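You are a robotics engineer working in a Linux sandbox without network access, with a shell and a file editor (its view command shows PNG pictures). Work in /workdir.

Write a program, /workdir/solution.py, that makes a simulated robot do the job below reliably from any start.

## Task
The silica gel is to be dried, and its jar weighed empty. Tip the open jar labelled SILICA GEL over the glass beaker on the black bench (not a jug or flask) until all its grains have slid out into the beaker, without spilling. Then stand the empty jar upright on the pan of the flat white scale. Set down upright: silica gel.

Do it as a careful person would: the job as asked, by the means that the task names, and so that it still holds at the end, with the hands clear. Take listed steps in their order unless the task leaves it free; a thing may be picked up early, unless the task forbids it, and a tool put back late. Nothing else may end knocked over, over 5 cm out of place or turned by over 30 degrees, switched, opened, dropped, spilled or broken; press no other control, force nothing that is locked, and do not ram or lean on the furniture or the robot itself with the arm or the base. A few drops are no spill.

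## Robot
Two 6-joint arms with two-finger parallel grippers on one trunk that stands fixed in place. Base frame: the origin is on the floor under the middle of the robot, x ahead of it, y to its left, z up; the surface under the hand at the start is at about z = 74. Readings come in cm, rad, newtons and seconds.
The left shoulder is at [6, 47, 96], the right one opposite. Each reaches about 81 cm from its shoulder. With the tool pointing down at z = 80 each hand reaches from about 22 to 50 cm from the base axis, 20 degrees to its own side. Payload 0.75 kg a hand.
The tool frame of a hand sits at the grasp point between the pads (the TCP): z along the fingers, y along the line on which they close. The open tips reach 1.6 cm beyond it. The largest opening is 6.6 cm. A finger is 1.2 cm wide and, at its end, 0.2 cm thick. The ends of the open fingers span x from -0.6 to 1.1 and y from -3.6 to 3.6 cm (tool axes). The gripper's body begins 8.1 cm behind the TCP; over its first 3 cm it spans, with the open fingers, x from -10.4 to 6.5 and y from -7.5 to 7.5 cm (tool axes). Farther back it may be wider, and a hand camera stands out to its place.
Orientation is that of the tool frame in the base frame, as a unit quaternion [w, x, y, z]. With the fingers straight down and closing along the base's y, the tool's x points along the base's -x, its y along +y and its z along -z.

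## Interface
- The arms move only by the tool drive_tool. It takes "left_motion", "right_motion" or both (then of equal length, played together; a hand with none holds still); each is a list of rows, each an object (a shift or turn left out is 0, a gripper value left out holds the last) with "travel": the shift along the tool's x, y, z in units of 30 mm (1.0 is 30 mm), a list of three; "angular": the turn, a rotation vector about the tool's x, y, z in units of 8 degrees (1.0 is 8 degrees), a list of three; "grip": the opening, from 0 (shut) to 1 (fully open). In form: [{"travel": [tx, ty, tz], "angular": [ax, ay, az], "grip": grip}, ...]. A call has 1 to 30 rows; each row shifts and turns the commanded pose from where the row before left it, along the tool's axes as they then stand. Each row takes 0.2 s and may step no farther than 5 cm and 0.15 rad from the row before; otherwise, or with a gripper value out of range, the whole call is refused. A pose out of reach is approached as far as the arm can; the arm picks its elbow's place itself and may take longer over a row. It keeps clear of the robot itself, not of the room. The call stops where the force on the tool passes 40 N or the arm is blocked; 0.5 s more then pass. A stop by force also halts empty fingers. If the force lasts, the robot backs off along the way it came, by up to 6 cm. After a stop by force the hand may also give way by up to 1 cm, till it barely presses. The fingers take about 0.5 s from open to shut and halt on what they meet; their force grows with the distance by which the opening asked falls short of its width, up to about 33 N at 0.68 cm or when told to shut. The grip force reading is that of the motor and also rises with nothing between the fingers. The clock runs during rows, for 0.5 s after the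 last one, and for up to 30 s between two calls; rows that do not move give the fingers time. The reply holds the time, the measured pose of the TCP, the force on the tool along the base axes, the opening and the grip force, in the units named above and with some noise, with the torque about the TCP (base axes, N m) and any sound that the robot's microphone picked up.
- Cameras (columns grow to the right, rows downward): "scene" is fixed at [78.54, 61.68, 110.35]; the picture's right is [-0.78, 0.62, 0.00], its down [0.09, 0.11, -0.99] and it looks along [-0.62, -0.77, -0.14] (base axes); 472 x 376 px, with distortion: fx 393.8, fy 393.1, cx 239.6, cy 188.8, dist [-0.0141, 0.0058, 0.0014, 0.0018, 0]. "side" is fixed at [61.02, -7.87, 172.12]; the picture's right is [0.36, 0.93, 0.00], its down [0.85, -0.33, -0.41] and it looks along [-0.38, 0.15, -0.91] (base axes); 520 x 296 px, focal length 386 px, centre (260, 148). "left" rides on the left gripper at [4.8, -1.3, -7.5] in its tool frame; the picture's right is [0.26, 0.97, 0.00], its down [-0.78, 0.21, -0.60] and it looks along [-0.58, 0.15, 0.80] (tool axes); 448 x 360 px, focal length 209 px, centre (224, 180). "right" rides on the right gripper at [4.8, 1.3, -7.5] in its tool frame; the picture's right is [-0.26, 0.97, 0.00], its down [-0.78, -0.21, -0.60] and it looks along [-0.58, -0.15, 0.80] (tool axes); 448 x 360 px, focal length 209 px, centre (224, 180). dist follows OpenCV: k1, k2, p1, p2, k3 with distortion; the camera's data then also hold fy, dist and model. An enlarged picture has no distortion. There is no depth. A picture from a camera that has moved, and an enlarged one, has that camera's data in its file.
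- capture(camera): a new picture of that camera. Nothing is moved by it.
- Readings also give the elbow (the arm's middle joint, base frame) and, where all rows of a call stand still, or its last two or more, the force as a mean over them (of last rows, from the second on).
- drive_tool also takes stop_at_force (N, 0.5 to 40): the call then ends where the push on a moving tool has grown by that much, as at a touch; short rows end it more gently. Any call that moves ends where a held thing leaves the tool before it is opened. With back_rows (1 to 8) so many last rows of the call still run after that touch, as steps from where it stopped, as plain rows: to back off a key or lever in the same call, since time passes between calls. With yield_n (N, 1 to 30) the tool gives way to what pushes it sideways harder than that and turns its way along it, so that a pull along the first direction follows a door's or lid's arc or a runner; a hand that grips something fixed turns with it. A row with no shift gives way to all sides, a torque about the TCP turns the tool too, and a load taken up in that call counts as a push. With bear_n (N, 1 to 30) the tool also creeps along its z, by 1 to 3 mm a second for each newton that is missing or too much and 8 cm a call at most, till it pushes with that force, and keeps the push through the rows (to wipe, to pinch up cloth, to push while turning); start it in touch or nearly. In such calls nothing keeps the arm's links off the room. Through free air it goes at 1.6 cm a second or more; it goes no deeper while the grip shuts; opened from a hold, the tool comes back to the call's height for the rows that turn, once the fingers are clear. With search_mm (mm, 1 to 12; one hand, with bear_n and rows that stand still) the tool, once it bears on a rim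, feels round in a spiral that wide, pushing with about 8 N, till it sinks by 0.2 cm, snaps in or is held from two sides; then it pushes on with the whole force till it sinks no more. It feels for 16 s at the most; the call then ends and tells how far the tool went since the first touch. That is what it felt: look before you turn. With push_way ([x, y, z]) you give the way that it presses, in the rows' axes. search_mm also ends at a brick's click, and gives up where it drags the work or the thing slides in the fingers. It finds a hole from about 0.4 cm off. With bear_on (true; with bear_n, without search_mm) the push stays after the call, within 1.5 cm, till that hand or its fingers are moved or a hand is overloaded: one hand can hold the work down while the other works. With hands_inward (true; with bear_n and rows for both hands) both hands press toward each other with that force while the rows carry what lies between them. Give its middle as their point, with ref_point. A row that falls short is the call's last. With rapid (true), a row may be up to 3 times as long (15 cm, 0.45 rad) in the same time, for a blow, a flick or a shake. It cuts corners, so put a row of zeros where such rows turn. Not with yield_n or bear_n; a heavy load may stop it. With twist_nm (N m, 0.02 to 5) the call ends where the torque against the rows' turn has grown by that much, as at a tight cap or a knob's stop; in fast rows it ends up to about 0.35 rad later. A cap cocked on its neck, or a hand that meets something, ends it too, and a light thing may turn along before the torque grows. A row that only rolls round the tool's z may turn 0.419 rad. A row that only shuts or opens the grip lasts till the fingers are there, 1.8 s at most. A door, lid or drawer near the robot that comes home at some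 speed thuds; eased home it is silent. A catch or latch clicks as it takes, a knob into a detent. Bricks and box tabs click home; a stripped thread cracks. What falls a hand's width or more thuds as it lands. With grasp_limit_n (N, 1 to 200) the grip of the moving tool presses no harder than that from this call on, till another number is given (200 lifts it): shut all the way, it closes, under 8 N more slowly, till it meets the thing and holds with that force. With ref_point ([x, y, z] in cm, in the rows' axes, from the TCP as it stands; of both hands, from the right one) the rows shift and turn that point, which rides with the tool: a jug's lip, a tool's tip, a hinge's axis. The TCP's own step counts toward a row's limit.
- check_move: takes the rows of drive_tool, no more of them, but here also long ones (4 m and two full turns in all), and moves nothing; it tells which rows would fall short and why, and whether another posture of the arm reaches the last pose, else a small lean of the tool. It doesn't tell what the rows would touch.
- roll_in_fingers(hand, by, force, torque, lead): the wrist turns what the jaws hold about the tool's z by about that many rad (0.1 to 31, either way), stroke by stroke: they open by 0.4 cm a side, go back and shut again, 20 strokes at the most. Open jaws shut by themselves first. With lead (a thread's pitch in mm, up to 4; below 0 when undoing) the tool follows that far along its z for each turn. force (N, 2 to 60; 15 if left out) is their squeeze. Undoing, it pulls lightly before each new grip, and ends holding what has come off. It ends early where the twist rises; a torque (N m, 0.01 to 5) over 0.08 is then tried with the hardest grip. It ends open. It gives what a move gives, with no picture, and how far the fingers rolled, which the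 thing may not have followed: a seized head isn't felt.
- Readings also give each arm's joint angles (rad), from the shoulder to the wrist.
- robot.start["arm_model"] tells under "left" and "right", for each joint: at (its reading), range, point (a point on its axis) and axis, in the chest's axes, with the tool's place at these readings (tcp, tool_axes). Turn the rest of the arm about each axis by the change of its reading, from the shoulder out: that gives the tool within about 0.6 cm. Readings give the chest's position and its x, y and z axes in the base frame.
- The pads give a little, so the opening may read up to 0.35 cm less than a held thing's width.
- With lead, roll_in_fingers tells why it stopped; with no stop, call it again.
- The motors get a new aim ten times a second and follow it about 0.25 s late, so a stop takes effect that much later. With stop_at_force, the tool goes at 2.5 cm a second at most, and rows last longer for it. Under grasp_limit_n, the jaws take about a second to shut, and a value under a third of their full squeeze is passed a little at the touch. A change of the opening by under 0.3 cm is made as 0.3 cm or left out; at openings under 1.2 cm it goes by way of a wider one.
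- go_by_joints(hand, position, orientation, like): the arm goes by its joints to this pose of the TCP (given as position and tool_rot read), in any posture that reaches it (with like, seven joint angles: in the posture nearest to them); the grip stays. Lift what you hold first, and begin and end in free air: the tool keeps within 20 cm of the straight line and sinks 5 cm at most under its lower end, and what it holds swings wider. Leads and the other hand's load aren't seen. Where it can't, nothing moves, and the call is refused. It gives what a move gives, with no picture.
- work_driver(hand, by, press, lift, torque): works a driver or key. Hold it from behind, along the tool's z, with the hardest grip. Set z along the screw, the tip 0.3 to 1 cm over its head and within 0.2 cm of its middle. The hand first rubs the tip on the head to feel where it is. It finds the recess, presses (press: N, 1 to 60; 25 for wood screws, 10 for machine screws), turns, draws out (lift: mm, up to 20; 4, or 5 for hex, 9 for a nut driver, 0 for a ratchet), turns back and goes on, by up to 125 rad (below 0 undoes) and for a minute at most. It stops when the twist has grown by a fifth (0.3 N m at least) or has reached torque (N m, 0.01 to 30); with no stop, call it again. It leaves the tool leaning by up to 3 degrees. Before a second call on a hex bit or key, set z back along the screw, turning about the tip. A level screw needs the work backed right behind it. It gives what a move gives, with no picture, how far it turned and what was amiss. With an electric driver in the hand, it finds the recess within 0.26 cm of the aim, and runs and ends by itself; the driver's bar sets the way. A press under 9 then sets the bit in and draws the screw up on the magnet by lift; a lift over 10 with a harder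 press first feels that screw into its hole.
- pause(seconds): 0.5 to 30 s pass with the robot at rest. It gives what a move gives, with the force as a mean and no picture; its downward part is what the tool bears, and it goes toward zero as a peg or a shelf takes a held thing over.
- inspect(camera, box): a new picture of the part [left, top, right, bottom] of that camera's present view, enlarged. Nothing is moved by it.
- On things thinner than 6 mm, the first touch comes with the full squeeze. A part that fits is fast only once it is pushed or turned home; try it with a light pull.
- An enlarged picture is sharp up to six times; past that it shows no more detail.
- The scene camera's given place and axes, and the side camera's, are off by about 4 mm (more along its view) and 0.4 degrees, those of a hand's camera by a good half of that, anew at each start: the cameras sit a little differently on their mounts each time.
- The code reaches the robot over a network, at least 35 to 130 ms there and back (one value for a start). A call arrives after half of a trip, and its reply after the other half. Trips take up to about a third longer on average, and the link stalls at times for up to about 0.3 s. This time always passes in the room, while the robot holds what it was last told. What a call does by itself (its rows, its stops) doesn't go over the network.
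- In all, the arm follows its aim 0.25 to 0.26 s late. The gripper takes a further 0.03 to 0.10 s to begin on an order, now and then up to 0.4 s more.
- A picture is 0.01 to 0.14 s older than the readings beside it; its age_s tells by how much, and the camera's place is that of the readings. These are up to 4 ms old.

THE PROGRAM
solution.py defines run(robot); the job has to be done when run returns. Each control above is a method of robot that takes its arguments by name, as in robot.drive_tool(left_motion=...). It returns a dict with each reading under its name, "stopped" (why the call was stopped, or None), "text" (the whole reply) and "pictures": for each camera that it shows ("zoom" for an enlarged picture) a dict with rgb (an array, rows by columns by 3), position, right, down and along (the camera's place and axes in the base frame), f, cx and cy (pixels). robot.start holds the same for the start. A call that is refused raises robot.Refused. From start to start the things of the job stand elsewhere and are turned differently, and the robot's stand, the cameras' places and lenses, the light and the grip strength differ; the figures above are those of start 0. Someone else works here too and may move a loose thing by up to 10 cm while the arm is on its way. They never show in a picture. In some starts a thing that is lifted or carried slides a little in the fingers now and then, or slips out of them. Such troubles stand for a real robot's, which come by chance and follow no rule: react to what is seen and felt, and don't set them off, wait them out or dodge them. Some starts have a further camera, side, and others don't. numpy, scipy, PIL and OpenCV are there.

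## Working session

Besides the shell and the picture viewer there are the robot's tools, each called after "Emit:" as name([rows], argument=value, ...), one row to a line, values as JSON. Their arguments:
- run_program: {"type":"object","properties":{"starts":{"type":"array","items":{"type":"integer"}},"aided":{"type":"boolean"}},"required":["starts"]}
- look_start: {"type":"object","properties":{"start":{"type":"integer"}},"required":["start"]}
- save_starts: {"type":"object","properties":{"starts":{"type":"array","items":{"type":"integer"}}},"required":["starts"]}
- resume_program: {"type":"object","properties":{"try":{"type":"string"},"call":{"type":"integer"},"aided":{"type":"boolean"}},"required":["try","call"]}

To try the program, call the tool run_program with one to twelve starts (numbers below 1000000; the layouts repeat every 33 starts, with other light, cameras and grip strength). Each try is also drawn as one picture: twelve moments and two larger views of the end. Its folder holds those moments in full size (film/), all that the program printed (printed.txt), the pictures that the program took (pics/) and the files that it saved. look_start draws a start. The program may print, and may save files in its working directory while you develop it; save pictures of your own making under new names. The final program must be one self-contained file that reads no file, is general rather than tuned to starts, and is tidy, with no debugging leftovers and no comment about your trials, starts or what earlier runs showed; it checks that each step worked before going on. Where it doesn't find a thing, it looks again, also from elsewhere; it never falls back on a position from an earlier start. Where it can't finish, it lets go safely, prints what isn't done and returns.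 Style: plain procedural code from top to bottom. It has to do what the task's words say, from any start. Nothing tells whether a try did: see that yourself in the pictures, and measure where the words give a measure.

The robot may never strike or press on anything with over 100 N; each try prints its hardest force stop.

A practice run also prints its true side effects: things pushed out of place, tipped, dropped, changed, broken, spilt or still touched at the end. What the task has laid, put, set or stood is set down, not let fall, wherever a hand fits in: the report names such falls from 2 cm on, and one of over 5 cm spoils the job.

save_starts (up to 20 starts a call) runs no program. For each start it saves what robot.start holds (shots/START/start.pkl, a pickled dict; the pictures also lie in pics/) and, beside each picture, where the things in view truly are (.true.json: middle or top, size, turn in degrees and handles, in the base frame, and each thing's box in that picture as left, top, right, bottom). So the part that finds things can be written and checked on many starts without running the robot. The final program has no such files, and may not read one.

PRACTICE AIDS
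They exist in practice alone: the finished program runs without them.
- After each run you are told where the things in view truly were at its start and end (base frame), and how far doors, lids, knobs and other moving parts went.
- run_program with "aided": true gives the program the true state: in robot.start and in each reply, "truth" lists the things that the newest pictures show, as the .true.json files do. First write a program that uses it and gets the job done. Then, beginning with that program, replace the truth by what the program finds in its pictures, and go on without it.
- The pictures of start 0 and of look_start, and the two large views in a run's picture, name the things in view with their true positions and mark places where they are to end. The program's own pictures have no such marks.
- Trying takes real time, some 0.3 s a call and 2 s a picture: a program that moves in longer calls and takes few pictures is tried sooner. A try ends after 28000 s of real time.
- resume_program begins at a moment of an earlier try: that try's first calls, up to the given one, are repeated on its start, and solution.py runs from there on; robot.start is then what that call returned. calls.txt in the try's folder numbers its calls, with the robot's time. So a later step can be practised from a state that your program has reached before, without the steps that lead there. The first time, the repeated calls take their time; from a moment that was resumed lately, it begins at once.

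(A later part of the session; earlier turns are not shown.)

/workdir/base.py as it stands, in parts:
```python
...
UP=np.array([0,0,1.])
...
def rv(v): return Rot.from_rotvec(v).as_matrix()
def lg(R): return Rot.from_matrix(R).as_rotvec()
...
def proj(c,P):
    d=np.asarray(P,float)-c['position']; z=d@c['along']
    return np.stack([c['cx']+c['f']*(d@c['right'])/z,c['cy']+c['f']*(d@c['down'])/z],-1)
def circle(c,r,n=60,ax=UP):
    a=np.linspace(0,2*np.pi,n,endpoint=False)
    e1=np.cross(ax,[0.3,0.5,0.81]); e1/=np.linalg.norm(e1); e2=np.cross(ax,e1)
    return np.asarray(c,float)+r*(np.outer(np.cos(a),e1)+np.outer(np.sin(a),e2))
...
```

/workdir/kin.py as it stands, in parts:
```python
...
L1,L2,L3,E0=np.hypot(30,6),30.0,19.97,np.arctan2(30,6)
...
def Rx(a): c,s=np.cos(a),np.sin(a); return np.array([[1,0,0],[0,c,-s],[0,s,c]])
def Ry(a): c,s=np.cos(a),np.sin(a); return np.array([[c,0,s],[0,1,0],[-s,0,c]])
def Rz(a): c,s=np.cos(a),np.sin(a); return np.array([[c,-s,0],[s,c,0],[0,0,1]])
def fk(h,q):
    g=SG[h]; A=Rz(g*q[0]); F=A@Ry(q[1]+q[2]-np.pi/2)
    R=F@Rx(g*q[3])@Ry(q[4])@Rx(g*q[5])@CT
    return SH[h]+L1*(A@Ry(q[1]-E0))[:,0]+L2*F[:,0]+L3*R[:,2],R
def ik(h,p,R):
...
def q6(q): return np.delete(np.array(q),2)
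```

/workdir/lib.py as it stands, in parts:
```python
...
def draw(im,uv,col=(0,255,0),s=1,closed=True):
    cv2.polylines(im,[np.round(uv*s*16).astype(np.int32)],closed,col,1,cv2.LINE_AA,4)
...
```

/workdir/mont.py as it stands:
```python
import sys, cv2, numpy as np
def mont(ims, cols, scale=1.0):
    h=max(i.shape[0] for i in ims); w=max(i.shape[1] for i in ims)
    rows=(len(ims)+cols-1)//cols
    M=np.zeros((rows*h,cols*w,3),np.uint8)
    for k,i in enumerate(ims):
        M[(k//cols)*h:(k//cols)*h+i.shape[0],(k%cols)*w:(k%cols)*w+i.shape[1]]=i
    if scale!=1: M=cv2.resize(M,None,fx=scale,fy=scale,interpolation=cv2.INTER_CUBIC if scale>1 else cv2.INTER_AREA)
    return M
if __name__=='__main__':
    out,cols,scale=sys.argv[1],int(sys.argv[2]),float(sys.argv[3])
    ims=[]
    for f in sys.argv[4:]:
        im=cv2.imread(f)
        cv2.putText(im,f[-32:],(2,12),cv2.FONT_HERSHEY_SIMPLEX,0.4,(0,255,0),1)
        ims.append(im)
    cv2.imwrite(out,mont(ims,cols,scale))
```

```bash
cd /workdir; cat > sfm.py <<'E'
import numpy as np, cv2, pickle, sys, time
from scipy.spatial.transform import Rotation as Rot
import scipy.sparse as sp, scipy.sparse.linalg as sla
np.set_printoptions(precision=2, suppress=True, linewidth=200)
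def feats(c,mask):
    g=cv2.cvtColor(c['rgb'],cv2.COLOR_RGB2GRAY)
    g=cv2.GaussianBlur(g,(0,0),0.6)
    k,d=cv2.SIFT_create(1500,contrastThreshold=0.015,enable_precise_upscale=True).detectAndCompute(g,mask)
    p=np.array([x.pt for x in k])+0.5
    d=np.sqrt(d/d.sum(1,keepdims=True))
    return np.c_[(p[:,0]-c['cx'])/c['f'],(p[:,1]-c['cy'])/c['f']],d.astype(np.float32)
def camR(c):
    M=np.c_[c['right'],c['down'],c['along']]; return Rot.from_matrix(M).as_matrix()
def build(cams,masks):
    F=[feats(c,m) for c,m in zip(cams,masks)]
    Rs=np.array([camR(c) for c in cams]); Ps=np.array([c['position'] for c in cams],float)
    par={}
    def find(a):
        while par.setdefault(a,a)!=a: par[a]=par[par[a]]; a=par[a]
        return a
    for i in range(len(cams)):
        for j in range(i):
            if Rs[i][:,2]@Rs[j][:,2]<0.55: continue
            S=F[i][1]@F[j][1].T
            b=S.argmax(1); s1=S[np.arange(len(S)),b]; bb=S.argmax(0); S[np.arange(len(S)),b]=0; s2=S.max(1)
            ok=(np.sqrt(2-2*np.minimum(s1,1))<0.75*np.sqrt(2-2*s2))&(bb[b]==np.arange(len(S)))
            a=np.nonzero(ok)[0]; b=b[ok]
            if len(a)<20: continue
            E,m=cv2.findEssentialMat(F[i][0][a],F[j][0][b],np.eye(3),cv2.RANSAC,0.999,0.8/209)
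            if m is None or m.sum()<20: continue
            for x,y in zip(a[m[:,0]>0],b[m[:,0]>0]): par[find((i,x))]=find((j,y))
    T={}
    for k in list(par): T.setdefault(find(k),[]).append(k)
    obs=[]; X=[]
    for t in T.values():
        if len(t)<4 or len({i for i,_ in t})<len(t): continue
        A=np.zeros((3,3)); b=np.zeros(3); D=[]
        for i,k in t:
            d=Rs[i]@np.r_[F[i][0][k],1]; d/=np.linalg.norm(d); M=np.eye(3)-np.outer(d,d); A+=M; b+=M@Ps[i]; D.append(d)
        x0=Ps[[i for i,_ in t]].mean(0)+np.mean(D,0)*55
        x=np.linalg.solve(A+0.02*len(t)*np.eye(3),b+0.02*len(t)*x0)
        for i,k in t: obs.append((i,len(X),*F[i][0][k]))
        X.append(x)
    return Rs,Ps,np.array(X),np.array(obs)
def skew(v):
    S=np.zeros((len(v),3,3)); S[:,0,1]=-v[:,2];S[:,0,2]=v[:,1];S[:,1,0]=v[:,2];S[:,1,2]=-v[:,0];S[:,2,0]=-v[:,1];S[:,2,1]=v[:,0]; return S
def ba(Rs,Ps,X,obs,R0,P0,fixed=None,scales=(20,20,10,10,5,5,3,2,2,1,1,1,.6,.6,.6),sr=0.07,spos=1.5,ow=None):
    ci=obs[:,0].astype(int); pi=obs[:,1].astype(int); uv=obs[:,2:]; nc=len(Rs); n=len(obs)
    X0=X.copy()
    wx=np.full(len(X),1/200.)
    if fixed is not None: wx[fixed]=1/0.03
    for sc in scales:
        d=X[pi]-Ps[ci]; l=np.einsum('nji,nj->ni',Rs[ci],d); z=np.maximum(l[:,2],3)
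        r=(l[:,:2]/z[:,None]-uv)*209; e=np.linalg.norm(r,axis=1)
        w=1/np.sqrt(1+(e/sc)**2)/0.5
        if ow is not None: w=w*ow
        Jl=np.zeros((n,2,3)); Jl[:,0,0]=Jl[:,1,1]=1/z; Jl[:,:,2]=-l[:,:2]/z[:,None]**2; Jl*=209*w[:,None,None]
        JX=Jl@Rs[ci].transpose(0,2,1); JR=JX@skew(d)
        rows=np.repeat(np.arange(2*n).reshape(n,2,1),3,2)
        def M(J,cols,N): return sp.csr_matrix((J.ravel(),(rows.ravel(),np.broadcast_to(cols[:,None,None]+np.arange(3),J.shape).ravel())),shape=(2*n,N))
        A=M(JR,ci*6,6*nc)+M(-JX,ci*6+3,6*nc); B=M(JX,pi*3,3*len(X)); rr=(r*w[:,None]).ravel()
        pw=np.tile([1/sr]*3+[1/spos]*3,nc); pr=np.c_[Rot.from_matrix(Rs@R0.transpose(0,2,1)).as_rotvec(),Ps-P0].ravel()
        U=(A.T@A).toarray()+np.diag(pw**2); gu=A.T@rr+pw**2*pr
        V=np.zeros((len(X),3,3)); np.add.at(V,pi,JX.transpose(0,2,1)@JX); V+=(wx**2+1e-3)[:,None,None]*np.eye(3)
        gv=B.T@rr+((X-X0)*wx[:,None]**2).ravel()
        Vi=sp.bsr_matrix((np.linalg.inv(V),np.arange(len(X)),np.arange(len(X)+1))).tocsr()
        W=A.T@B; WV=W@Vi
        dc=-np.linalg.solve(U-(WV@W.T).toarray(),gu-WV@gv); dx=-Vi@(gv+W.T@dc)
        dc=dc.reshape(-1,6); Rs=Rot.from_rotvec(dc[:,:3]).as_matrix()@Rs; Ps=Ps+dc[:,3:]; X=X+dx.reshape(-1,3)
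    print('median px',np.median(e),'inl',(e<1.5).mean())
    return Rs,Ps,X,e
def fingermask(cams):
    G=np.array([cv2.GaussianBlur(cv2.cvtColor(c['rgb'],cv2.COLOR_RGB2GRAY),(0,0),1.5) for c in cams])
    m=(np.percentile(G,85,axis=0)<105).astype(np.uint8); m[:100]=0
    return 255*(1-cv2.dilate(m,np.ones((9,9),np.uint8)))
if __name__=='__main__':
    cams=[];masks=[];meta=[]
    for s in (0,33,66):
        L=pickle.load(open(f'runs/006_start{s}/log.pkl','rb'))['log']
        m=fingermask([l['c'] for l in L])
        for l in L: cams.append(l['c']); masks.append(m); meta.append((s,l))
    t=time.time(); Rs,Ps,X,obs=build(cams,masks); print(time.time()-t,len(X),len(obs),np.bincount(obs[:,0].astype(int)))
    R1,P1,X1,e=ba(Rs,Ps,X,obs,Rs,Ps)
    pickle.dump((Rs,Ps,R1,P1,X1,obs,e,meta),open('sfm.pkl','wb'))
E
python3 sfm.py
```

```text
56.84105062484741 2946 25062 [ 94 203 255 236 277 321 427 360 138 270 294 433 237 233 212 181 125 254 399 209 264 199 203 275 409 271 268 182 219 191  90 208  65 229 269 241 306 360 444 386 137 302 286 435 241 277 238 189 115
 266 432 227 273 216 226 281 433 321 270 201 226 228 121 209 107 218 259 237 338 379 442 390 147 303 268 447 263 281 224 202 113 275 459 215 282 220 202 289 481 324 292 226 222 218 108 244]
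median px 0.42224983897372087 inl 0.8722368526055383
```

```bash
cd /workdir; cat > anchor.py <<'E'
from sfm import *
from scipy.optimize import least_squares
from scipy.ndimage import map_coordinates
from mont import mont
exec(open('kin.py').read())
Rs,Ps,R1,P1,X1,obs,e,meta=pickle.load(open('sfm.pkl','rb'))
sheet=np.array([[81.2,-3.9,74.03],[81.4,14.3,74.03],[55.7,14.7,74.03],[55.5,-3.5,74.03]])
scale=np.array([[41.5,-25.5,75.75],[41.5,-8.5,75.75],[19.5,-8.5,75.75],[19.5,-25.5,75.75]])
pts=[];nrm=[]
for Q,ks in ((sheet,(0,1,2,3)),(scale,(1,))):
    for k in ks:
        a,b=Q[k],Q[(k+1)%4]
        for t in np.linspace(.12,.88,12):
            pts.append(a+t*(b-a)); n=np.cross(b-a,[0,0,1]); nrm.append(n/np.linalg.norm(n))
pts=np.array(pts); nrm=np.array(nrm); C=np.array([48,5,85.])
def tf(x,i):
    R=Rot.from_rotvec(x[:3]).as_matrix(); return R@R1[i],C+np.exp(x[6])*R@(P1[i]-C)+x[3:6]
def pj(R,P,X):
    l=(X-P)@R; return l[:,:2]/np.maximum(l[:,2:],1)*209+[224,180]
G=[cv2.GaussianBlur(cv2.cvtColor(l['c']['rgb'],cv2.COLOR_RGB2GRAY).astype(np.float32),(0,0),0.8) for s,l in meta]
BL=[]
for s,l in meta:
    f=cv2.GaussianBlur(l['c']['rgb'].astype(np.float32),(0,0),0.8); b=(f[...,2]-f[...,0])/(f[...,2]+f[...,0]+30); BL.append(b-np.median(b))
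a=np.linspace(0,6.283,90); ring=np.c_[48.4+2.42*np.cos(a),5+2.42*np.sin(a),81.7+0*a]
x=np.zeros(7)
for rad in (14,10,6,4,3,2):
    O=[];B=[]
    for i in range(len(meta)):
        R,P=tf(x,i); u=pj(R,P,pts); n=pj(R,P,pts+0.1*nrm)-u
        t=pj(R,P,pts+0.1*np.cross(nrm,[0,0,1]))-u; t/=np.linalg.norm(t,axis=1)[:,None]+1e-9; n-=t*(n*t).sum(1)[:,None]; n/=np.linalg.norm(n,axis=1)[:,None]+1e-9
        s=np.arange(-rad-2,rad+2.01,0.25); S=u[:,None]+s[:,None]*n[:,None]-0.5
        v=map_coordinates(G[i],[S[...,1],S[...,0]],order=1,cval=np.nan)
        g=v[:,:-8]-v[:,8:]; ok=np.isfinite(g).all(1); g=np.nan_to_num(g); k=g.argmax(1); ok&=(g.max(1)>50)&(v[:,0]>170)&(v[:,-1]<110) if rad<5 else g.max(1)>50
        O.append((ok,(u+s[4:-4][k][:,None]*n)[ok],n[ok]))
        ru=pj(R,P,ring); vv,uu=np.nonzero(BL[i]>0.2); px=np.c_[uu,vv]+.5
        px=px[np.linalg.norm(px[:,None]-ru,axis=2).min(1)<rad+1] if len(px) else px
        B.append(px[::max(1,len(px)//15)])
    def res(x):
        r=[]
        for i,(ok,q,n) in enumerate(O):
            R,P=tf(x,i); r.append(((pj(R,P,pts[ok])-q)*n).sum(1))
            if len(B[i]): r.append(np.linalg.norm(B[i][:,None]-pj(R,P,ring),axis=2).min(1))
        return np.concatenate(r)
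    r=least_squares(res,x,loss='cauchy',f_scale=rad/3,max_nfev=15); x=r.x; print(rad,np.degrees(x[:3]),x[3:6],x[6],np.median(abs(r.fun)),len(r.fun))
out=[]
cnt=np.bincount(obs[e<1.5,0].astype(int))
for i,(s,l) in enumerate(meta):
    R,P=tf(x,i); Rt=R@Rs[i].T@l['R']; pt=P+R@Rs[i].T@(l['p']-Ps[i])
    out.append(dict(s=s,q=q6(l['q']),qc=l['qc'],p=l['p'],R=l['R'],pt=pt,Rt=Rt,n=cnt[i],F=l['F']))
pickle.dump(out,open('cal.pkl','wb'))
for o in out:
    qt=ik('left',o['pt'],o['Rt'])
    print(o['s'],o['n'],'q',o['q'],'dp',o['pt']-o['p'],'dR',np.degrees(Rot.from_matrix(o['Rt']@o['R'].T).as_rotvec()).round(1),'dq',np.degrees(qt-o['q']).round(1),'sag',np.degrees(o['q']-o['qc']).round(1))
E
python3 anchor.py | cut -c1-175
```

```text
14 [-1.85 -3.48  0.62] [ 0.52 -3.42 -0.14] 0.09296789754499478 0.9439807000431275 3508
10 [-2.35 -3.25 -0.54] [ 0.54 -3.45 -0.08] 0.10740113112663327 0.5846985400703504 4489
6 [-2.37 -3.28 -0.53] [ 0.55 -3.45 -0.08] 0.106120065976164 0.5569413758871319 4436
4 [-2.29 -3.29 -0.54] [ 0.57 -3.47 -0.1 ] 0.10619292109208242 0.48706249684855923 4077
3 [-2.17 -3.32 -0.59] [ 0.58 -3.48 -0.12] 0.10583847405267549 0.4761251402557149 4040
2 [-1.78 -3.31 -0.88] [ 0.57 -3.46 -0.12] 0.10501341300373837 0.4320861229575478 4052
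0 83 q [1.05 0.25 1.18 0.   1.73 1.05] dp [-0.47 -1.59 -0.15] dR [-2.7 -4.9  1.7] dq [ 3.1 -1.2  2.1 -3.2 -5.6  4.4] sag [0. 0. 0. 0. 0. 0.]
0 176 q [0.77 0.26 1.34 0.   1.2  0.  ] dp [-0.63 -1.34  0.38] dR [-2.  -4.8  1. ] dq [ 2.9 -2.2  3.7 -3.7 -6.3  4.5] sag [0.1 0.5 0.1 0.1 0.2 0.1]
0 221 q [0.82 0.42 1.32 0.   0.81 0.  ] dp [-1.13 -1.43  0.59] dR [-2.4 -4.3  0.3] dq [ 2.8 -1.8  3.7 -5.  -6.4  5.5] sag [-0.1  0.3  0.7  0.   0.5  0.1]
0 197 q [ 0.9   0.45  1.27 -0.3   0.89  0.55] dp [-1.37 -1.74  0.71] dR [-3.2 -4.2 -1.1] dq [ 2.8 -1.9  3.7 -4.9 -5.9  5.6] sag [-0.2  0.3  0.8  0.6 -0.3 -0.6]
0 231 q [ 0.83  0.13  1.98  0.01  0.2  -0.02] dp [-1.73 -1.67  1.03] dR [-3.3 -3.4 -1.6] dq [  3.4  -1.4   2.4 -16.1  -5.7  16.9] sag [ 0.2  2.1 -0.1  0.8  0.4 -1.1]
0 287 q [ 0.83  0.17  2.19 -0.01 -0.34  0.01] dp [-3.5  -2.44  1.08] dR [-5.2 -0.6 -6.2] dq [ 3.3 -0.9  2.4 -8.8 -6.1  9.6] sag [-0.1  0.2 -0.1 -0.4  0.5  0.3]
0 379 q [ 0.96  0.19  2.16  0.9  -0.46 -0.67] dp [-1.49 -0.57  1.17] dR [-1.5 -4.6  0.7] dq [ 3.9 -0.6  2.   0.1 -7.3  1.3] sag [-0.4  0.1  0.7 -0.3  0.7  0.1]
0 319 q [ 1.08  0.33  2.08  1.29 -0.72 -0.81] dp [-1.47 -0.41  1.17] dR [-0.8 -5.1  0.8] dq [ 3.7 -0.1  1.4 -1.8 -7.2  3.4] sag [-0.2  0.2  0.5 -0.   0.5 -0.1]
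0 116 q [ 0.65  0.32  2.14 -0.97 -0.59  0.64] dp [-3.31 -1.42  0.7 ] dR [-3.2  0.4 -4.2] dq [ 2.8 -1.4  3.   1.9 -4.4 -1.6] sag [ 0.3  2.1 -0.2 -0.   0.  -0.2]
0 240 q [ 0.82  0.52  1.74 -0.   -0.24  0.  ] dp [-2.11 -1.24  1.16] dR [-3.1 -3.6 -1.3] dq [ 2.7 -1.4  3.3  4.3 -6.7 -4. ] sag [-0.2  0.4  0.6 -0.1  0.   0.1]
0 255 q [ 0.93  0.52  1.75  0.77 -0.53 -0.59] dp [-1.92 -0.74  1.17] dR [-2.1 -4.5  0.2] dq [ 3.1 -0.7  2.5 -1.5 -7.3  2.1] sag [-0.2  0.4  0.2  0.1  0.7 -0.1]
0 383 q [ 0.62  0.11  2.32  0.01 -0.39 -0.01] dp [-1.81 -1.46  1.35] dR [-2.7 -3.9 -1.7] dq [ 3.6 -1.5  2.8  3.8 -6.1 -2.7] sag [ 0.3  1.9 -0.2  0.8 -0.1 -0.7]
0 208 q [ 0.62  0.05  2.31 -0.01 -0.31  0.79] dp [-1.74 -1.38  1.29] dR [-2.5 -4.  -1.4] dq [ 3.6 -1.7  2.8  5.6 -5.9 -4.6] sag [ 0.1  1.9  0.5 -0.6 -0.   0.5]
0 195 q [ 0.62  0.05  2.31  0.01 -0.31  1.55] dp [-1.66 -1.26  1.3 ] dR [-2.3 -3.9 -1.3] dq [ 3.5 -1.8  2.7  5.8 -5.3 -4.7] sag [ 0.   1.6  0.5  0.6  0.1 -1. ]
0 173 q [ 0.62  0.05  2.34 -0.   -0.46  2.27] dp [-1.92 -1.28  1.26] dR [-2.5 -3.5 -1.8] dq [ 3.4 -1.7  2.7  3.5 -5.3 -2.4] sag [ 0.   0.2 -0.2 -0.1  0.6 -0.1]
0 156 q [ 0.62  0.08  2.37 -0.01 -0.61  2.88] dp [-2.1  -1.34  1.24] dR [-2.7 -3.1 -2.3] dq [ 3.1 -1.5  2.7  1.1 -5.3 -0.3] sag [ 0.   0.1 -0.2 -0.7  0.6  0.2]
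0 94 q [ 0.62  0.03  2.21 -0.02 -0.02  2.9 ] dp [-0.89 -0.55  1.11] dR [-2.7 -3.3 -0.5] dq [ 1.6 -1.9  2.7  9.5 -5.  -8.7] sag [ 0.2  1.8  0.8 -1.1 -0.4  1.2]
0 229 q [ 0.61  0.03  2.21 -0.53 -0.01  2.11] dp [-1.38 -1.39  1.54] dR [-2.9 -2.8 -2.5] dq [  2.2  -2.4   2.   19.2  -3.5 -18.8] sag [ -0.3   1.7   0.4 -30.5   0.1  30.8]
0 357 q [ 0.61  0.03  2.2  -1.19 -0.    1.19] dp [-2.59 -2.18  0.8 ] dR [-2.7 -0.3 -4.4] dq [  3.2  -2.3   2.1  17.4  -2.8 -16.3] sag [ -0.3   1.7   0.2 -68.3   0.7  68.2]
0 175 q [ 0.62  0.02  2.3   0.01 -0.3  -0.8 ] dp [-1.82 -1.37  1.14] dR [-2.5 -3.9 -1.6] dq [ 3.5 -1.5  3.   4.5 -6.2 -3.6] sag [-0.1  0.  -0.2  0.5  0.8 -0.6]
0 238 q [ 0.62  0.02  2.3   0.01 -0.31 -1.58] dp [-1.79 -1.39  1.04] dR [-2.6 -3.7 -1.7] dq [ 3.4 -1.4  2.8  3.9 -6.1 -3. ] sag [ 0.   0.2  0.1  0.4 -0.  -0.4]
0 166 q [ 0.62  0.04  2.34  0.01 -0.46 -2.28] dp [-1.93 -1.46  1.03] dR [-2.7 -3.4 -2.1] dq [ 3.3 -1.2  2.7  2.  -5.8 -1.2] sag [ 0.   0.  -0.1  0.5  0.4 -0.4]
0 172 q [ 0.62  0.08  2.37 -0.   -0.61 -2.88] dp [-2.14 -1.37  1.16] dR [-2.7 -3.2 -2.4] dq [ 3.3 -1.4  2.7  1.2 -5.4 -0.4] sag [ 0.   0.  -0.2 -0.2  0.7  0.3]
0 240 q [ 0.62  0.03  2.21  0.12 -0.02 -1.7 ] dp [-0.83 -0.57  0.82] dR [-2.3 -3.8 -0.1] dq [ 2.  -1.5  3.   7.6 -6.1 -6.8] sag [ 0.2  1.8  0.7  7.  -0.1 -7.3]
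0 362 q [ 0.62  0.03  2.2   0.82 -0.   -0.82] dp [-0.92 -0.2   0.46] dR [ 0.7 -4.7  1.2] dq [ 3.3 -1.5  3.2  0.5 -7.6 -0.4] sag [ -0.1   1.6   0.3  47.    0.7 -47.2]
0 232 q [ 0.47 -0.08  2.22  0.03  0.25 -0.03] dp [-0.98 -1.61  1.02] dR [-1.5 -4.8 -1.3] dq [  3.6  -2.2   3.  -14.2  -5.7  14.8] sag [ 0.1  1.7 -0.2  1.7  0.  -1.5]
0 241 q [ 0.22 -0.05  2.26  1.39  0.55 -1.8 ] dp [-1.13  0.39 -0.68] dR [ 3.3 -0.8  2.5] dq [ 2.3 -2.7  3.4 -0.5 -5.9  0.9] sag [ 0.2  0.2 -0.2 -1.1 -0.1  0.9]
0 155 q [ 0.69 -0.04  1.86  0.01  1.07 -0.01] dp [-0.26 -1.27  0.37] dR [-1.6 -5.   0.6] dq [ 3.3 -1.8  2.3 -3.7 -5.3  5.3] sag [-0.3  0.2  0.8  0.3 -0.1 -0.3]
0 198 q [ 0.75 -0.02  1.84 -0.13  1.11  0.54] dp [-0.32 -1.51  0.43] dR [-1.9 -5.1 -0. ] dq [ 3.5 -1.6  2.  -4.  -4.8  5.4] sag [-0.2  0.1  0.8  0.3 -0.2 -0.5]
0 159 q [ 0.99  0.13  1.71 -0.33  0.9   0.7 ] dp [-1.21 -1.81  0.61] dR [-3.5 -3.8 -1.2] dq [ 3.3 -1.2  2.2 -4.7 -4.6  6. ] sag [-0.3  0.3  0.4  0.7  0.9 -0.5]
0 70 q [ 0.89  0.29  1.41 -0.    1.28  0.  ] dp [-0.56 -1.56  0.21] dR [-2.2 -4.9  0.9] dq [ 3.1 -1.4  2.4 -3.6 -5.6  4.8] sag [ 0.1  0.2  0.8 -0.1 -0.2  0.1]
0 176 q [ 0.78  0.3   1.35 -0.    1.21  0.  ] dp [-0.62 -1.4   0.43] dR [-1.8 -4.9  0.9] dq [ 3.  -2.   3.2 -3.7 -5.8  4.7] sag [ 0.3  2.4  0.6 -0.1  0.6  0.2]
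33 50 q [0.87 0.12 1.18 0.   1.86 0.87] dp [-0.46 -1.3  -0.58] dR [-1.8 -5.2  1.8] dq [ 3.4 -2.3  4.3 -3.2 -6.5  4.6] sag [0. 0. 0. 0. 0. 0.]
33 196 q [0.78 0.26 1.33 0.   1.21 0.  ] dp [-0.74 -1.22  0.15] dR [-1.8 -4.8  0.8] dq [ 3.  -2.4  4.2 -3.9 -6.4  4.7] sag [ 0.2  0.5 -0.3 -0.   0.7  0.2]
33 237 q [ 0.82  0.43  1.32  0.    0.82 -0.  ] dp [-1.21 -1.32  0.35] dR [-2.3 -4.3  0.1] dq [ 2.8 -2.2  4.6 -4.8 -7.   5.1] sag [-0.1  0.5  0.4  0.   0.9 -0.1]
33 207 q [ 0.9   0.45  1.27 -0.3   0.89  0.56] dp [-1.49 -1.66  0.49] dR [-3.  -4.2 -1.2] dq [ 2.9 -2.   4.3 -5.1 -6.2  5.8] sag [-0.2  0.3  0.8  0.4 -0.3 -0.2]
33 270 q [ 0.83  0.13  1.98  0.01  0.2  -0.01] dp [-1.77 -1.6   0.74] dR [-3.2 -3.5 -1.7] dq [  3.2  -1.2   2.8 -15.3  -6.2  15.8] sag [ 0.3  2.1 -0.2  0.4  0.5 -0.3]
33 317 q [ 0.83  0.17  2.18 -0.   -0.34  0.  ] dp [-3.35 -2.33  0.84] dR [-5.  -0.9 -6. ] dq [ 3.1 -0.6  2.5 -8.6 -6.6  9. ] sag [-0.1  0.3 -0.3 -0.2  0.6  0. ]
33 407 q [ 0.96  0.2   2.16  0.9  -0.46 -0.67] dp [-1.44 -0.53  0.9 ] dR [-1.4 -4.5  0.6] dq [ 3.7 -0.3  2.  -0.7 -7.5  2. ] sag [-0.4  0.3  0.7 -0.7  0.6  0.5]
33 354 q [ 1.08  0.33  2.08  1.28 -0.71 -0.8 ] dp [-1.46 -0.35  0.96] dR [-0.7 -5.   0.8] dq [ 3.6  0.2  1.5 -2.  -7.2  3.7] sag [-0.3  0.1  0.8 -0.3  0.7  0.3]
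33 123 q [ 0.65  0.32  2.14 -0.97 -0.59  0.64] dp [-3.24 -1.44  0.36] dR [-3.1  0.2 -4.3] dq [ 2.8 -0.6  2.9  2.4 -5.  -2.6] sag [ 0.3  2.  -0.   0.4  0.2 -0.3]
33 267 q [ 0.82  0.52  1.74  0.01 -0.24 -0.01] dp [-2.09 -1.19  0.91] dR [-3.  -3.6 -1.3] dq [ 2.8 -1.   3.2  4.4 -7.  -4.1] sag [-0.2  0.4  0.9  0.4 -0.3 -0.3]
33 249 q [ 0.93  0.52  1.75  0.76 -0.53 -0.59] dp [-2.   -0.69  1.07] dR [-2.  -4.4  0.2] dq [ 3.  -0.7  2.6 -1.5 -7.2  2.1] sag [-0.2  0.4  0.2 -0.5  0.5  0.3]
33 384 q [ 0.62  0.11  2.32  0.01 -0.39 -0.01] dp [-1.78 -1.39  1.02] dR [-2.6 -3.9 -1.8] dq [ 3.3 -1.1  2.9  2.7 -6.5 -2. ] sag [ 0.3  2.  -0.2  0.8 -0.3 -0.7]
33 212 q [ 0.62  0.05  2.31 -0.   -0.32  0.78] dp [-1.78 -1.46  1.11] dR [-2.3 -3.9 -1.6] dq [ 3.7 -1.4  2.8  5.2 -6.  -4.3] sag [ 0.1  1.9  0.6 -0.2 -0.3 -0.4]
33 241 q [ 0.62  0.05  2.31  0.   -0.31  1.56] dp [-1.74 -1.53  1.14] dR [-2.3 -3.9 -1.6] dq [ 3.7 -1.4  2.6  5.3 -5.7 -4.4] sag [ 0.1  1.7  0.4  0.2  0.1 -0.7]
33 203 q [ 0.62  0.05  2.34  0.   -0.46  2.26] dp [-1.95 -1.52  1.32] dR [-2.6 -3.5 -2.1] dq [ 3.6 -1.6  2.5  2.8 -5.2 -1.8] sag [ 0.   0.2 -0.1  0.2  0.2 -0.4]
33 163 q [ 0.62  0.08  2.38  0.   -0.62  2.87] dp [-2.08 -1.44  1.4 ] dR [-2.8 -3.4 -2.6] dq [ 3.2 -1.5  2.5  0.9 -5.2 -0.3] sag [ 0.   0.1 -0.2  0.1  0.4 -0.4]
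33 87 q [ 0.62  0.03  2.21  0.05 -0.02  2.83] dp [-0.79 -0.73  1.1 ] dR [-2.5 -3.7 -0.5] dq [ 1.8 -1.7  2.5  6.4 -5.3 -5.8] sag [ 0.2  1.8  0.8  2.9 -0.6 -3.1]
33 230 q [ 0.62  0.03  2.21 -0.46 -0.01  2.04] dp [-1.34 -1.47  1.38] dR [-2.8 -3.  -2.7] dq [  2.2  -2.1   1.9  14.3  -4.  -14.4] sag [ -0.1   1.7   0.7 -26.3   0.1  26.6]
33 384 q [ 0.61  0.03  2.2  -1.11 -0.    1.12] dp [-2.53 -2.13  0.67] dR [-2.6 -0.6 -4.4] dq [  3.1  -2.1   2.4  22.2  -3.3 -21.6] sag [ -0.3   1.6   0.3 -63.7   0.7  64. ]
33 194 q [ 0.62  0.02  2.3   0.01 -0.3  -0.79] dp [-1.66 -1.26  0.98] dR [-2.4 -4.  -1.6] dq [ 3.2 -1.2  3.   4.  -6.6 -3.4] sag [-0.1  0.1 -0.2  0.4  0.7 -0.4]
33 245 q [ 0.62  0.02  2.3   0.   -0.3  -1.57] dp [-1.58 -1.25  1.02] dR [-2.5 -4.  -1.7] dq [ 2.9 -1.2  2.8  3.3 -6.4 -2.7] sag [ 0.1  0.2 -0.1  0.2  0.7  0.3]
33 186 q [ 0.62  0.04  2.34  0.01 -0.45 -2.26] dp [-1.8  -1.43  1.15] dR [-2.7 -3.7 -2.2] dq [ 3.2 -1.1  2.6  1.9 -6.1 -1.4] sag [ 0.   0.  -0.2  0.3  0.8  0.3]
33 193 q [ 0.62  0.09  2.38 -0.   -0.62 -2.88] dp [-2.08 -1.45  1.29] dR [-2.8 -3.5 -2.6] dq [ 3.2 -1.3  2.6  0.5 -5.7  0. ] sag [ 0.   0.3 -0.2 -0.1  0.1  0.3]
33 250 q [ 0.62  0.03  2.21  0.12 -0.02 -1.7 ] dp [-0.7  -0.41  0.81] dR [-2.2 -4.  -0. ] dq [ 1.6 -1.4  3.   7.6 -6.3 -6.9] sag [ 0.3  1.8  0.7  6.9 -0.1 -7.2]
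33 393 q [ 0.62  0.03  2.2   0.83 -0.01 -0.83] dp [-0.96 -0.1   0.23] dR [ 0.9 -4.6  1.2] dq [ 3.2 -1.2  3.5 -1.3 -7.7  1.5] sag [  0.1   1.6   0.3  47.4   0.5 -47.5]
33 292 q [ 0.47 -0.08  2.22  0.    0.24  0.  ] dp [-1.16 -1.55  0.83] dR [-1.7 -4.5 -1.5] dq [  3.4  -2.3   3.4 -12.6  -5.7  13.4] sag [ 0.3  1.7 -0.  -0.  -0.2  0.2]
33 245 q [ 0.22 -0.05  2.26  1.4   0.55 -1.81] dp [-1.19  0.42 -0.99] dR [ 3.5 -0.8  2.4] dq [ 2.4 -2.4  3.8  0.8 -6.2 -0.7] sag [ 0.2  0.2 -0.2 -0.6 -0.1  0.4]
33 177 q [ 0.69 -0.04  1.86  0.01  1.08 -0.01] dp [-0.42 -1.06  0.13] dR [-1.5 -5.   0.3] dq [ 3.2 -2.2  3.1 -3.7 -5.7  4.7] sag [-0.3  0.2  0.7  0.4  0.1 -0.3]
33 205 q [ 0.75 -0.02  1.84 -0.13  1.11  0.54] dp [-0.53 -1.39  0.14] dR [-1.9 -5.  -0.2] dq [ 3.6 -1.8  2.9 -4.1 -5.3  5.6] sag [-0.2  0.3  0.6  0.3 -0.1 -0.3]
33 199 q [ 0.99  0.13  1.71 -0.33  0.89  0.69] dp [-1.32 -1.74  0.37] dR [-3.4 -3.8 -1.5] dq [ 3.3 -1.2  2.7 -4.8 -5.2  6. ] sag [-0.3  0.1  0.8  0.7  0.6 -0.6]
33 108 q [ 0.9   0.29  1.41 -0.01  1.28  0.01] dp [-0.7  -1.29 -0.06] dR [-2.1 -4.9  0.7] dq [ 3.  -1.9  3.6 -3.7 -6.2  4.6] sag [ 0.4  0.2  0.8 -0.6 -0.3  0.7]
33 175 q [ 0.77  0.3   1.35  0.01  1.21 -0.  ] dp [-0.72 -1.22  0.21] dR [-1.7 -4.9  0.7] dq [ 2.9 -2.3  4.  -3.7 -6.2  4.3] sag [ 0.1  2.4  0.6  0.3  0.5 -0.2]
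66 85 q [1.04 0.21 1.15 0.   1.8  1.04] dp [-0.39 -1.61 -0.85] dR [-2.7 -4.7  1.6] dq [ 2.9 -1.3  3.7 -3.  -6.9  4.2] sag [0. 0. 0. 0. 0. 0.]
66 185 q [0.77 0.26 1.33 0.   1.21 0.  ] dp [-0.46 -1.5   0.09] dR [-1.7 -4.5  0.8] dq [ 2.9 -1.4  3.  -3.6 -5.9  4.2] sag [ 0.1  0.4 -0.3  0.2  0.6  0.1]
66 221 q [ 0.82  0.42  1.32  0.01  0.81 -0.01] dp [-0.98 -1.63  0.39] dR [-2.2 -4.1  0.1] dq [ 2.8 -1.3  3.1 -4.6 -6.2  4.9] sag [-0.3  0.4  0.6  0.3  0.5 -0.4]
66 196 q [ 0.9   0.46  1.27 -0.3   0.9   0.55] dp [-1.13 -1.94  0.44] dR [-2.9 -3.9 -1.3] dq [ 2.6 -1.1  2.8 -4.4 -5.5  5. ] sag [-0.1  0.5  0.4  0.5  0.3 -0.7]
66 284 q [ 0.83  0.13  1.98  0.01  0.21 -0.01] dp [-1.46 -1.91  0.8 ] dR [-3.  -3.2 -1.9] dq [  3.1  -0.5   1.6 -10.   -5.4  10.4] sag [ 0.3  2.2 -0.5  0.4  0.8 -0.4]
66 338 q [ 0.82  0.17  2.18 -0.02 -0.33  0.02] dp [-3.19 -2.7   0.93] dR [-4.7 -0.5 -6.3] dq [ 3.1 -0.3  1.4 -9.6 -5.5  9.9] sag [-0.2  0.2 -0.2 -1.4  0.8  1. ]
66 399 q [ 0.97  0.19  2.16  0.92 -0.46 -0.69] dp [-1.07 -0.72  1.01] dR [-1.2 -4.3  0.5] dq [ 3.1 -0.1  1.  -0.6 -6.4  1.3] sag [-0.2  0.2  0.6  0.7  0.5 -0.7]
66 354 q [ 1.08  0.33  2.08  1.29 -0.72 -0.81] dp [-1.12 -0.47  1.1 ] dR [-0.5 -4.7  0.6] dq [ 3.1  0.1  0.9 -2.  -6.2  2.8] sag [-0.2  0.2  0.5  0.2  0.3 -0.2]
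66 124 q [ 0.65  0.32  2.14 -0.97 -0.59  0.64] dp [-3.13 -1.75  0.56] dR [-2.8  0.4 -4.5] dq [ 3.  -0.7  1.9  1.2 -3.8 -0.9] sag [ 0.3  2.  -0.1  0.1  0.2 -0.2]
66 262 q [ 0.82  0.52  1.74 -0.01 -0.23  0.  ] dp [-1.88 -1.52  1.07] dR [-2.7 -3.3 -1.6] dq [ 2.6 -0.8  2.   4.2 -5.5 -4. ] sag [-0.2  0.4  0.8 -0.5  0.2  0.2]
66 228 q [ 0.93  0.52  1.75  0.76 -0.53 -0.58] dp [-1.72 -0.86  1.24] dR [-1.8 -4.1 -0.1] dq [ 2.7 -0.7  1.8 -1.3 -6.   1.6] sag [-0.2  0.5  0.3 -0.6  0.6  0.7]
66 392 q [ 0.62  0.11  2.32 -0.01 -0.39  0.01] dp [-1.47 -1.67  1.14] dR [-2.4 -3.6 -2. ] dq [ 3.1 -0.8  1.8  2.4 -5.5 -1.8] sag [ 0.1  1.9 -0.2 -0.6  0.1  0.3]
66 219 q [ 0.62  0.05  2.31 -0.01 -0.31  0.79] dp [-1.41 -1.63  1.2 ] dR [-2.3 -3.8 -1.8] dq [ 3.3 -1.1  1.8  3.7 -5.2 -3.2] sag [ 0.   1.9  0.6 -0.7 -0.   0.4]
66 246 q [ 0.62  0.05  2.31 -0.   -0.31  1.57] dp [-1.34 -1.5   1.15] dR [-2.3 -3.9 -1.7] dq [ 3.2 -1.   1.9  4.  -5.5 -3.4] sag [ 0.   1.7  0.5 -0.1  0.3 -0.3]
66 187 q [ 0.62  0.05  2.34 -0.   -0.47  2.27] dp [-1.62 -1.54  1.15] dR [-2.6 -3.7 -2. ] dq [ 3.2 -0.8  2.1  2.2 -5.8 -1.6] sag [ 0.   0.3 -0.1 -0.2  0.1 -0.1]
66 174 q [ 0.62  0.08  2.38  0.   -0.62  2.88] dp [-1.81 -1.56  1.21] dR [-2.7 -3.6 -2.4] dq [ 3.2 -0.7  2.1  1.5 -5.8 -0.9] sag [ 0.   0.2 -0.2 -0.   0.3 -0.3]
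66 91 q [ 0.62  0.03  2.21 -0.   -0.02  2.88] dp [-0.62 -0.79  0.87] dR [-2.6 -3.8 -0.5] dq [ 1.7 -1.1  2.4  8.3 -6.1 -7.7] sag [ 0.2  1.8  0.8 -0.1 -0.6  0.1]
66 243 q [ 0.61  0.03  2.21 -0.54 -0.01  2.11] dp [-1.15 -1.61  1.31] dR [-3.  -2.8 -3.1] dq [ 1.9 -1.5  1.5  9.5 -4.2 -9.7] sag [ -0.3   1.7   0.6 -30.7   0.3  30.9]
66 409 q [ 0.61  0.03  2.2  -1.22 -0.01  1.21] dp [-2.33 -2.39  0.55] dR [-2.3 -0.  -4.8] dq [ 3.  -1.4  1.5  9.  -2.9 -8.5] sag [ -0.2   1.6   0.  -69.6   0.5  69.5]
66 184 q [ 0.62  0.02  2.3  -0.01 -0.31 -0.78] dp [-1.49 -1.62  1.03] dR [-2.2 -3.7 -1.7] dq [ 3.5 -0.9  1.9  4.8 -5.4 -4.2] sag [-0.1  0.2 -0.1 -0.3  0.3  0.2]
66 257 q [ 0.62  0.02  2.3   0.02 -0.3  -1.59] dp [-1.43 -1.57  0.96] dR [-2.1 -3.8 -1.4] dq [ 3.5 -0.7  2.   5.5 -5.8 -4.6] sag [ 0.   0.2  0.1  1.   0.5 -1. ]
66 189 q [ 0.62  0.05  2.34 -0.   -0.46 -2.26] dp [-1.65 -1.73  0.96] dR [-2.4 -3.6 -1.9] dq [ 3.7 -0.4  2.   3.5 -5.8 -2.6] sag [ 0.   0.2 -0.2 -0.1  0.3  0.4]
66 165 q [ 0.62  0.08  2.38  0.   -0.62 -2.88] dp [-1.89 -1.63  1.05] dR [-2.6 -3.6 -2.3] dq [ 3.6 -0.5  2.1  1.8 -6.3 -1. ] sag [-0.1  0.1 -0.1 -0.   0.4  0.3]
66 245 q [ 0.62  0.03  2.21  0.1  -0.01 -1.67] dp [-0.53 -0.77  0.63] dR [-2.1 -3.8 -0. ] dq [ 2.  -0.7  2.2 10.5 -6.3 -9.8] sag [ 0.3  1.8  0.7  5.6  0.1 -5.9]
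66 427 q [ 0.62  0.02  2.2   0.8  -0.01 -0.8 ] dp [-0.65 -0.41  0.34] dR [ 0.3 -4.1  1.2] dq [ 3.  -0.7  2.4  0.3 -6.8  0.2] sag [  0.1   1.5   0.2  45.8   0.4 -45.9]
66 295 q [ 0.47 -0.08  2.22 -0.02  0.25  0.02] dp [-0.79 -1.73  0.91] dR [-1.7 -4.2 -1.7] dq [ 3.2 -1.6  2.2 -9.4 -5.  10. ] sag [ 0.4  1.7 -0.2 -0.9  0.   1.1]
66 261 q [ 0.22 -0.05  2.26  1.39  0.55 -1.8 ] dp [-0.86  0.15 -0.92] dR [ 3.6 -0.7  2.2] dq [ 2.9 -1.7  2.7 -0.8 -6.4  1.1] sag [ 0.2  0.1 -0.2 -1.4 -0.3  1. ]
66 194 q [ 0.69 -0.04  1.86  0.    1.07 -0.  ] dp [-0.18 -1.41  0.02] dR [-1.3 -4.7  0.3] dq [ 3.3 -1.2  2.2 -3.8 -5.3  5. ] sag [-0.1  0.2  0.7  0.1 -0.1 -0.1]
66 198 q [ 0.75 -0.02  1.84 -0.13  1.11  0.54] dp [-0.15 -1.63  0.07] dR [-1.8 -4.7 -0.3] dq [ 3.2 -0.8  1.8 -3.5 -5.1  4.9] sag [-0.2  0.3  0.6  0.3  0.  -0.3]
66 182 q [ 0.99  0.13  1.71 -0.33  0.89  0.7 ] dp [-0.99 -1.99  0.37] dR [-3.3 -3.5 -1.5] dq [ 3.  -0.5  1.6 -4.  -4.8  5. ] sag [-0.3  0.2  0.7  0.6  0.6 -0.4]
66 96 q [ 0.89  0.29  1.41 -0.01  1.28  0.01] dp [-0.44 -1.58 -0.13] dR [-2.  -4.5  0.6] dq [ 2.8 -0.9  2.2 -3.2 -5.6  4.3] sag [ 0.3  0.1  0.9 -0.4 -0.4  0.6]
66 204 q [ 0.78  0.3   1.35  0.    1.21 -0.  ] dp [-0.46 -1.51  0.09] dR [-1.6 -4.6  0.7] dq [ 2.8 -1.4  2.9 -3.5 -5.9  4.2] sag [ 0.2  2.4  0.5  0.1  0.7 -0.1]
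```

```bash
cd /workdir; cat > fitcal.py <<'E'
exec(open('base.py').read()); exec(open('kin.py').read())
O=pickle.load(open('cal.pkl','rb'))
def grav(q):
    e1=E0-q[1]; f=q[1]+q[2]-np.pi/2; p,R=fk('left',q); A=Rz(-q[0]); F=A@Ry(f); h=A.T@R[:,2]*12
    t5=np.cross(R[:,2]*12,-UP)@(F@Rx(-q[3]))[:,1]*0.7; t4=np.cross(R[:,2]*12,-UP)@F[:,0]*0.7
    t3=0.7*(30*np.cos(f)+h[0])+0.8*15*np.cos(f); t2=t3+2.0*30*np.cos(e1)
    return np.array([0,t2,t3,-t4,t5,0])/10
for s in (0,33,66):
    D=[o for o in O if o['s']==s]
    def res(x):
        r=[]
        for o in D:
            p,R=fk('left',o['q']+x[:6]+x[12:18]*grav(o['q'])); p=p+R@x[9:12]; R=R@rv(x[6:9])
            r.append(np.r_[(p-o['pt'])/0.2,np.degrees(lg(R@o['Rt'].T))/0.3])
        return np.r_[np.ravel(r),x[:6]/0.1,x[6:9]/0.05,x[9:12]/0.5,x[12:]/0.05]
    r=least_squares(res,np.zeros(18),loss='cauchy')
    print(s,'dq',np.degrees(r.x[:6]),'mount',np.degrees(r.x[6:9]),r.x[9:12],'flex',np.degrees(r.x[12:]))
    e=r.fun[:6*len(D)].reshape(-1,6)*[.2,.2,.2,.3,.3,.3]
    print(' median',np.median(abs(e),0))
    if s==0:
        for k,(o,x) in enumerate(zip(D,e)):
            if abs(x[:3]).max()>0.4: print('  ',k,o['q'],x)
E
python3 fitcal.py; head -14 runs/006_start0/calls.txt | tr '\n' ';'
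```

```text
0 dq [ 1.9  -1.8   1.53 -2.35 -5.18  1.73] mount [-0.44 -0.68 -0.42] [ 0.13 -0.43 -0.29] flex [0.   0.12 0.15 0.21 0.17 0.  ]
 median [0.14 0.18 0.12 0.16 0.2  1.  ]
   4 [ 0.83  0.13  1.98  0.01  0.2  -0.02] [ 0.12  0.48 -0.06  0.16 -0.24  0.1 ]
   5 [ 0.83  0.17  2.19 -0.01 -0.34  0.01] [ 1.28  1.27  0.23  1.25 -2.48  3.86]
   13 [ 0.62  0.05  2.31  0.01 -0.31  1.55] [ 0.23 -0.08  0.51 -0.05  0.6  -0.9 ]
   14 [ 0.62  0.05  2.34 -0.   -0.46  2.27] [ 0.39  0.16  0.57  0.09  0.77 -1.25]
   15 [ 0.62  0.08  2.37 -0.01 -0.61  2.88] [ 0.44  0.42  0.5   0.12  0.58 -1.25]
   17 [ 0.61  0.03  2.21 -0.53 -0.01  2.11] [-0.29 -0.61 -0.12  0.12  0.87 -1.36]
   18 [ 0.61  0.03  2.2  -1.19 -0.    1.19] [-0.43 -0.02 -0.65 -0.13  0.46 -1.17]
   20 [ 0.62  0.02  2.3   0.01 -0.31 -1.58] [ 0.16  0.44 -0.11 -0.61  0.22 -1.7 ]
   21 [ 0.62  0.04  2.34  0.01 -0.46 -2.28] [ 0.4   0.62  0.19 -0.43  0.31 -1.65]
   22 [ 0.62  0.08  2.37 -0.   -0.61 -2.88] [ 0.51  0.53  0.38 -0.19  0.42 -1.54]
33 dq [ 2.11 -1.69  1.67 -2.33 -4.78  2.18] mount [-0.84 -0.95 -0.49] [ 0.22 -0.2  -0.16] flex [-0.    0.09  0.13  0.01  0.04  0.  ]
 median [0.14 0.16 0.09 0.43 0.3  0.34]
66 dq [ 2.03 -1.17  0.64 -2.23 -4.7   1.94] mount [-0.68 -0.63 -0.45] [ 0.03 -0.27 -0.01] flex [-0.    0.06  0.31 -0.22  0.05  0.  ]
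 median [0.12 0.16 0.14 0.37 0.27 0.5 ]
1 0.0 s capture;2 1.6 s go_by_joints;3 1.6 s capture;4 2.8 s go_by_joints;5 2.9 s capture;6 4.0 s go_by_joints;7 4.1 s capture;8 5.7 s go_by_joints;9 5.7 s capture;10 7.1 s go_by_joints;11 7.1 s capture;12 8.9 s go_by_joints;13 8.9 s capture;14 10.1 s go_by_joints;
```

```bash
cd /workdir; cat > t.py <<'E'
exec(open('base.py').read()); exec(open('kin.py').read())
from mont import mont
from lib import draw
O=pickle.load(open('cal.pkl','rb')); L=pickle.load(open('runs/006_start0/log.pkl','rb'))['log']
sheet=np.array([[81.2,-3.9,74.03],[81.4,14.3,74.03],[55.7,14.7,74.03],[55.5,-3.5,74.03]])
def moved(c,p0,R0,p,R):
    D=R@R0.T; c=dict(c); c['position']=p+D@(c['position']-p0)
    for k in ('right','down','along'): c[k]=D@c[k]
    return c
ims=[]
for k in (4,5,11,15):
    o=O[k]; c=L[k]['c']; im=cv2.resize(c['rgb'][:,:,::-1],None,fx=1.3,fy=1.3)
    p,R=fk('left',o['q']+np.radians([2,-1.3,1.9,-2.3,-5,1.8]))
    for cc,col in ((moved(c,o['p'],o['R'],o['pt'],o['Rt']),(0,255,0)),(moved(c,o['p'],o['R'],p,R),(0,0,255))):
        draw(im,proj(cc,sheet),col,1.3); draw(im,proj(cc,circle([48.4,5,81.7],2.5)),col,1.3)
    ims.append(im)
cv2.imwrite('v/a.png',mont(ims,2))
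E
python3 t.py
```

```text
(no output)
```

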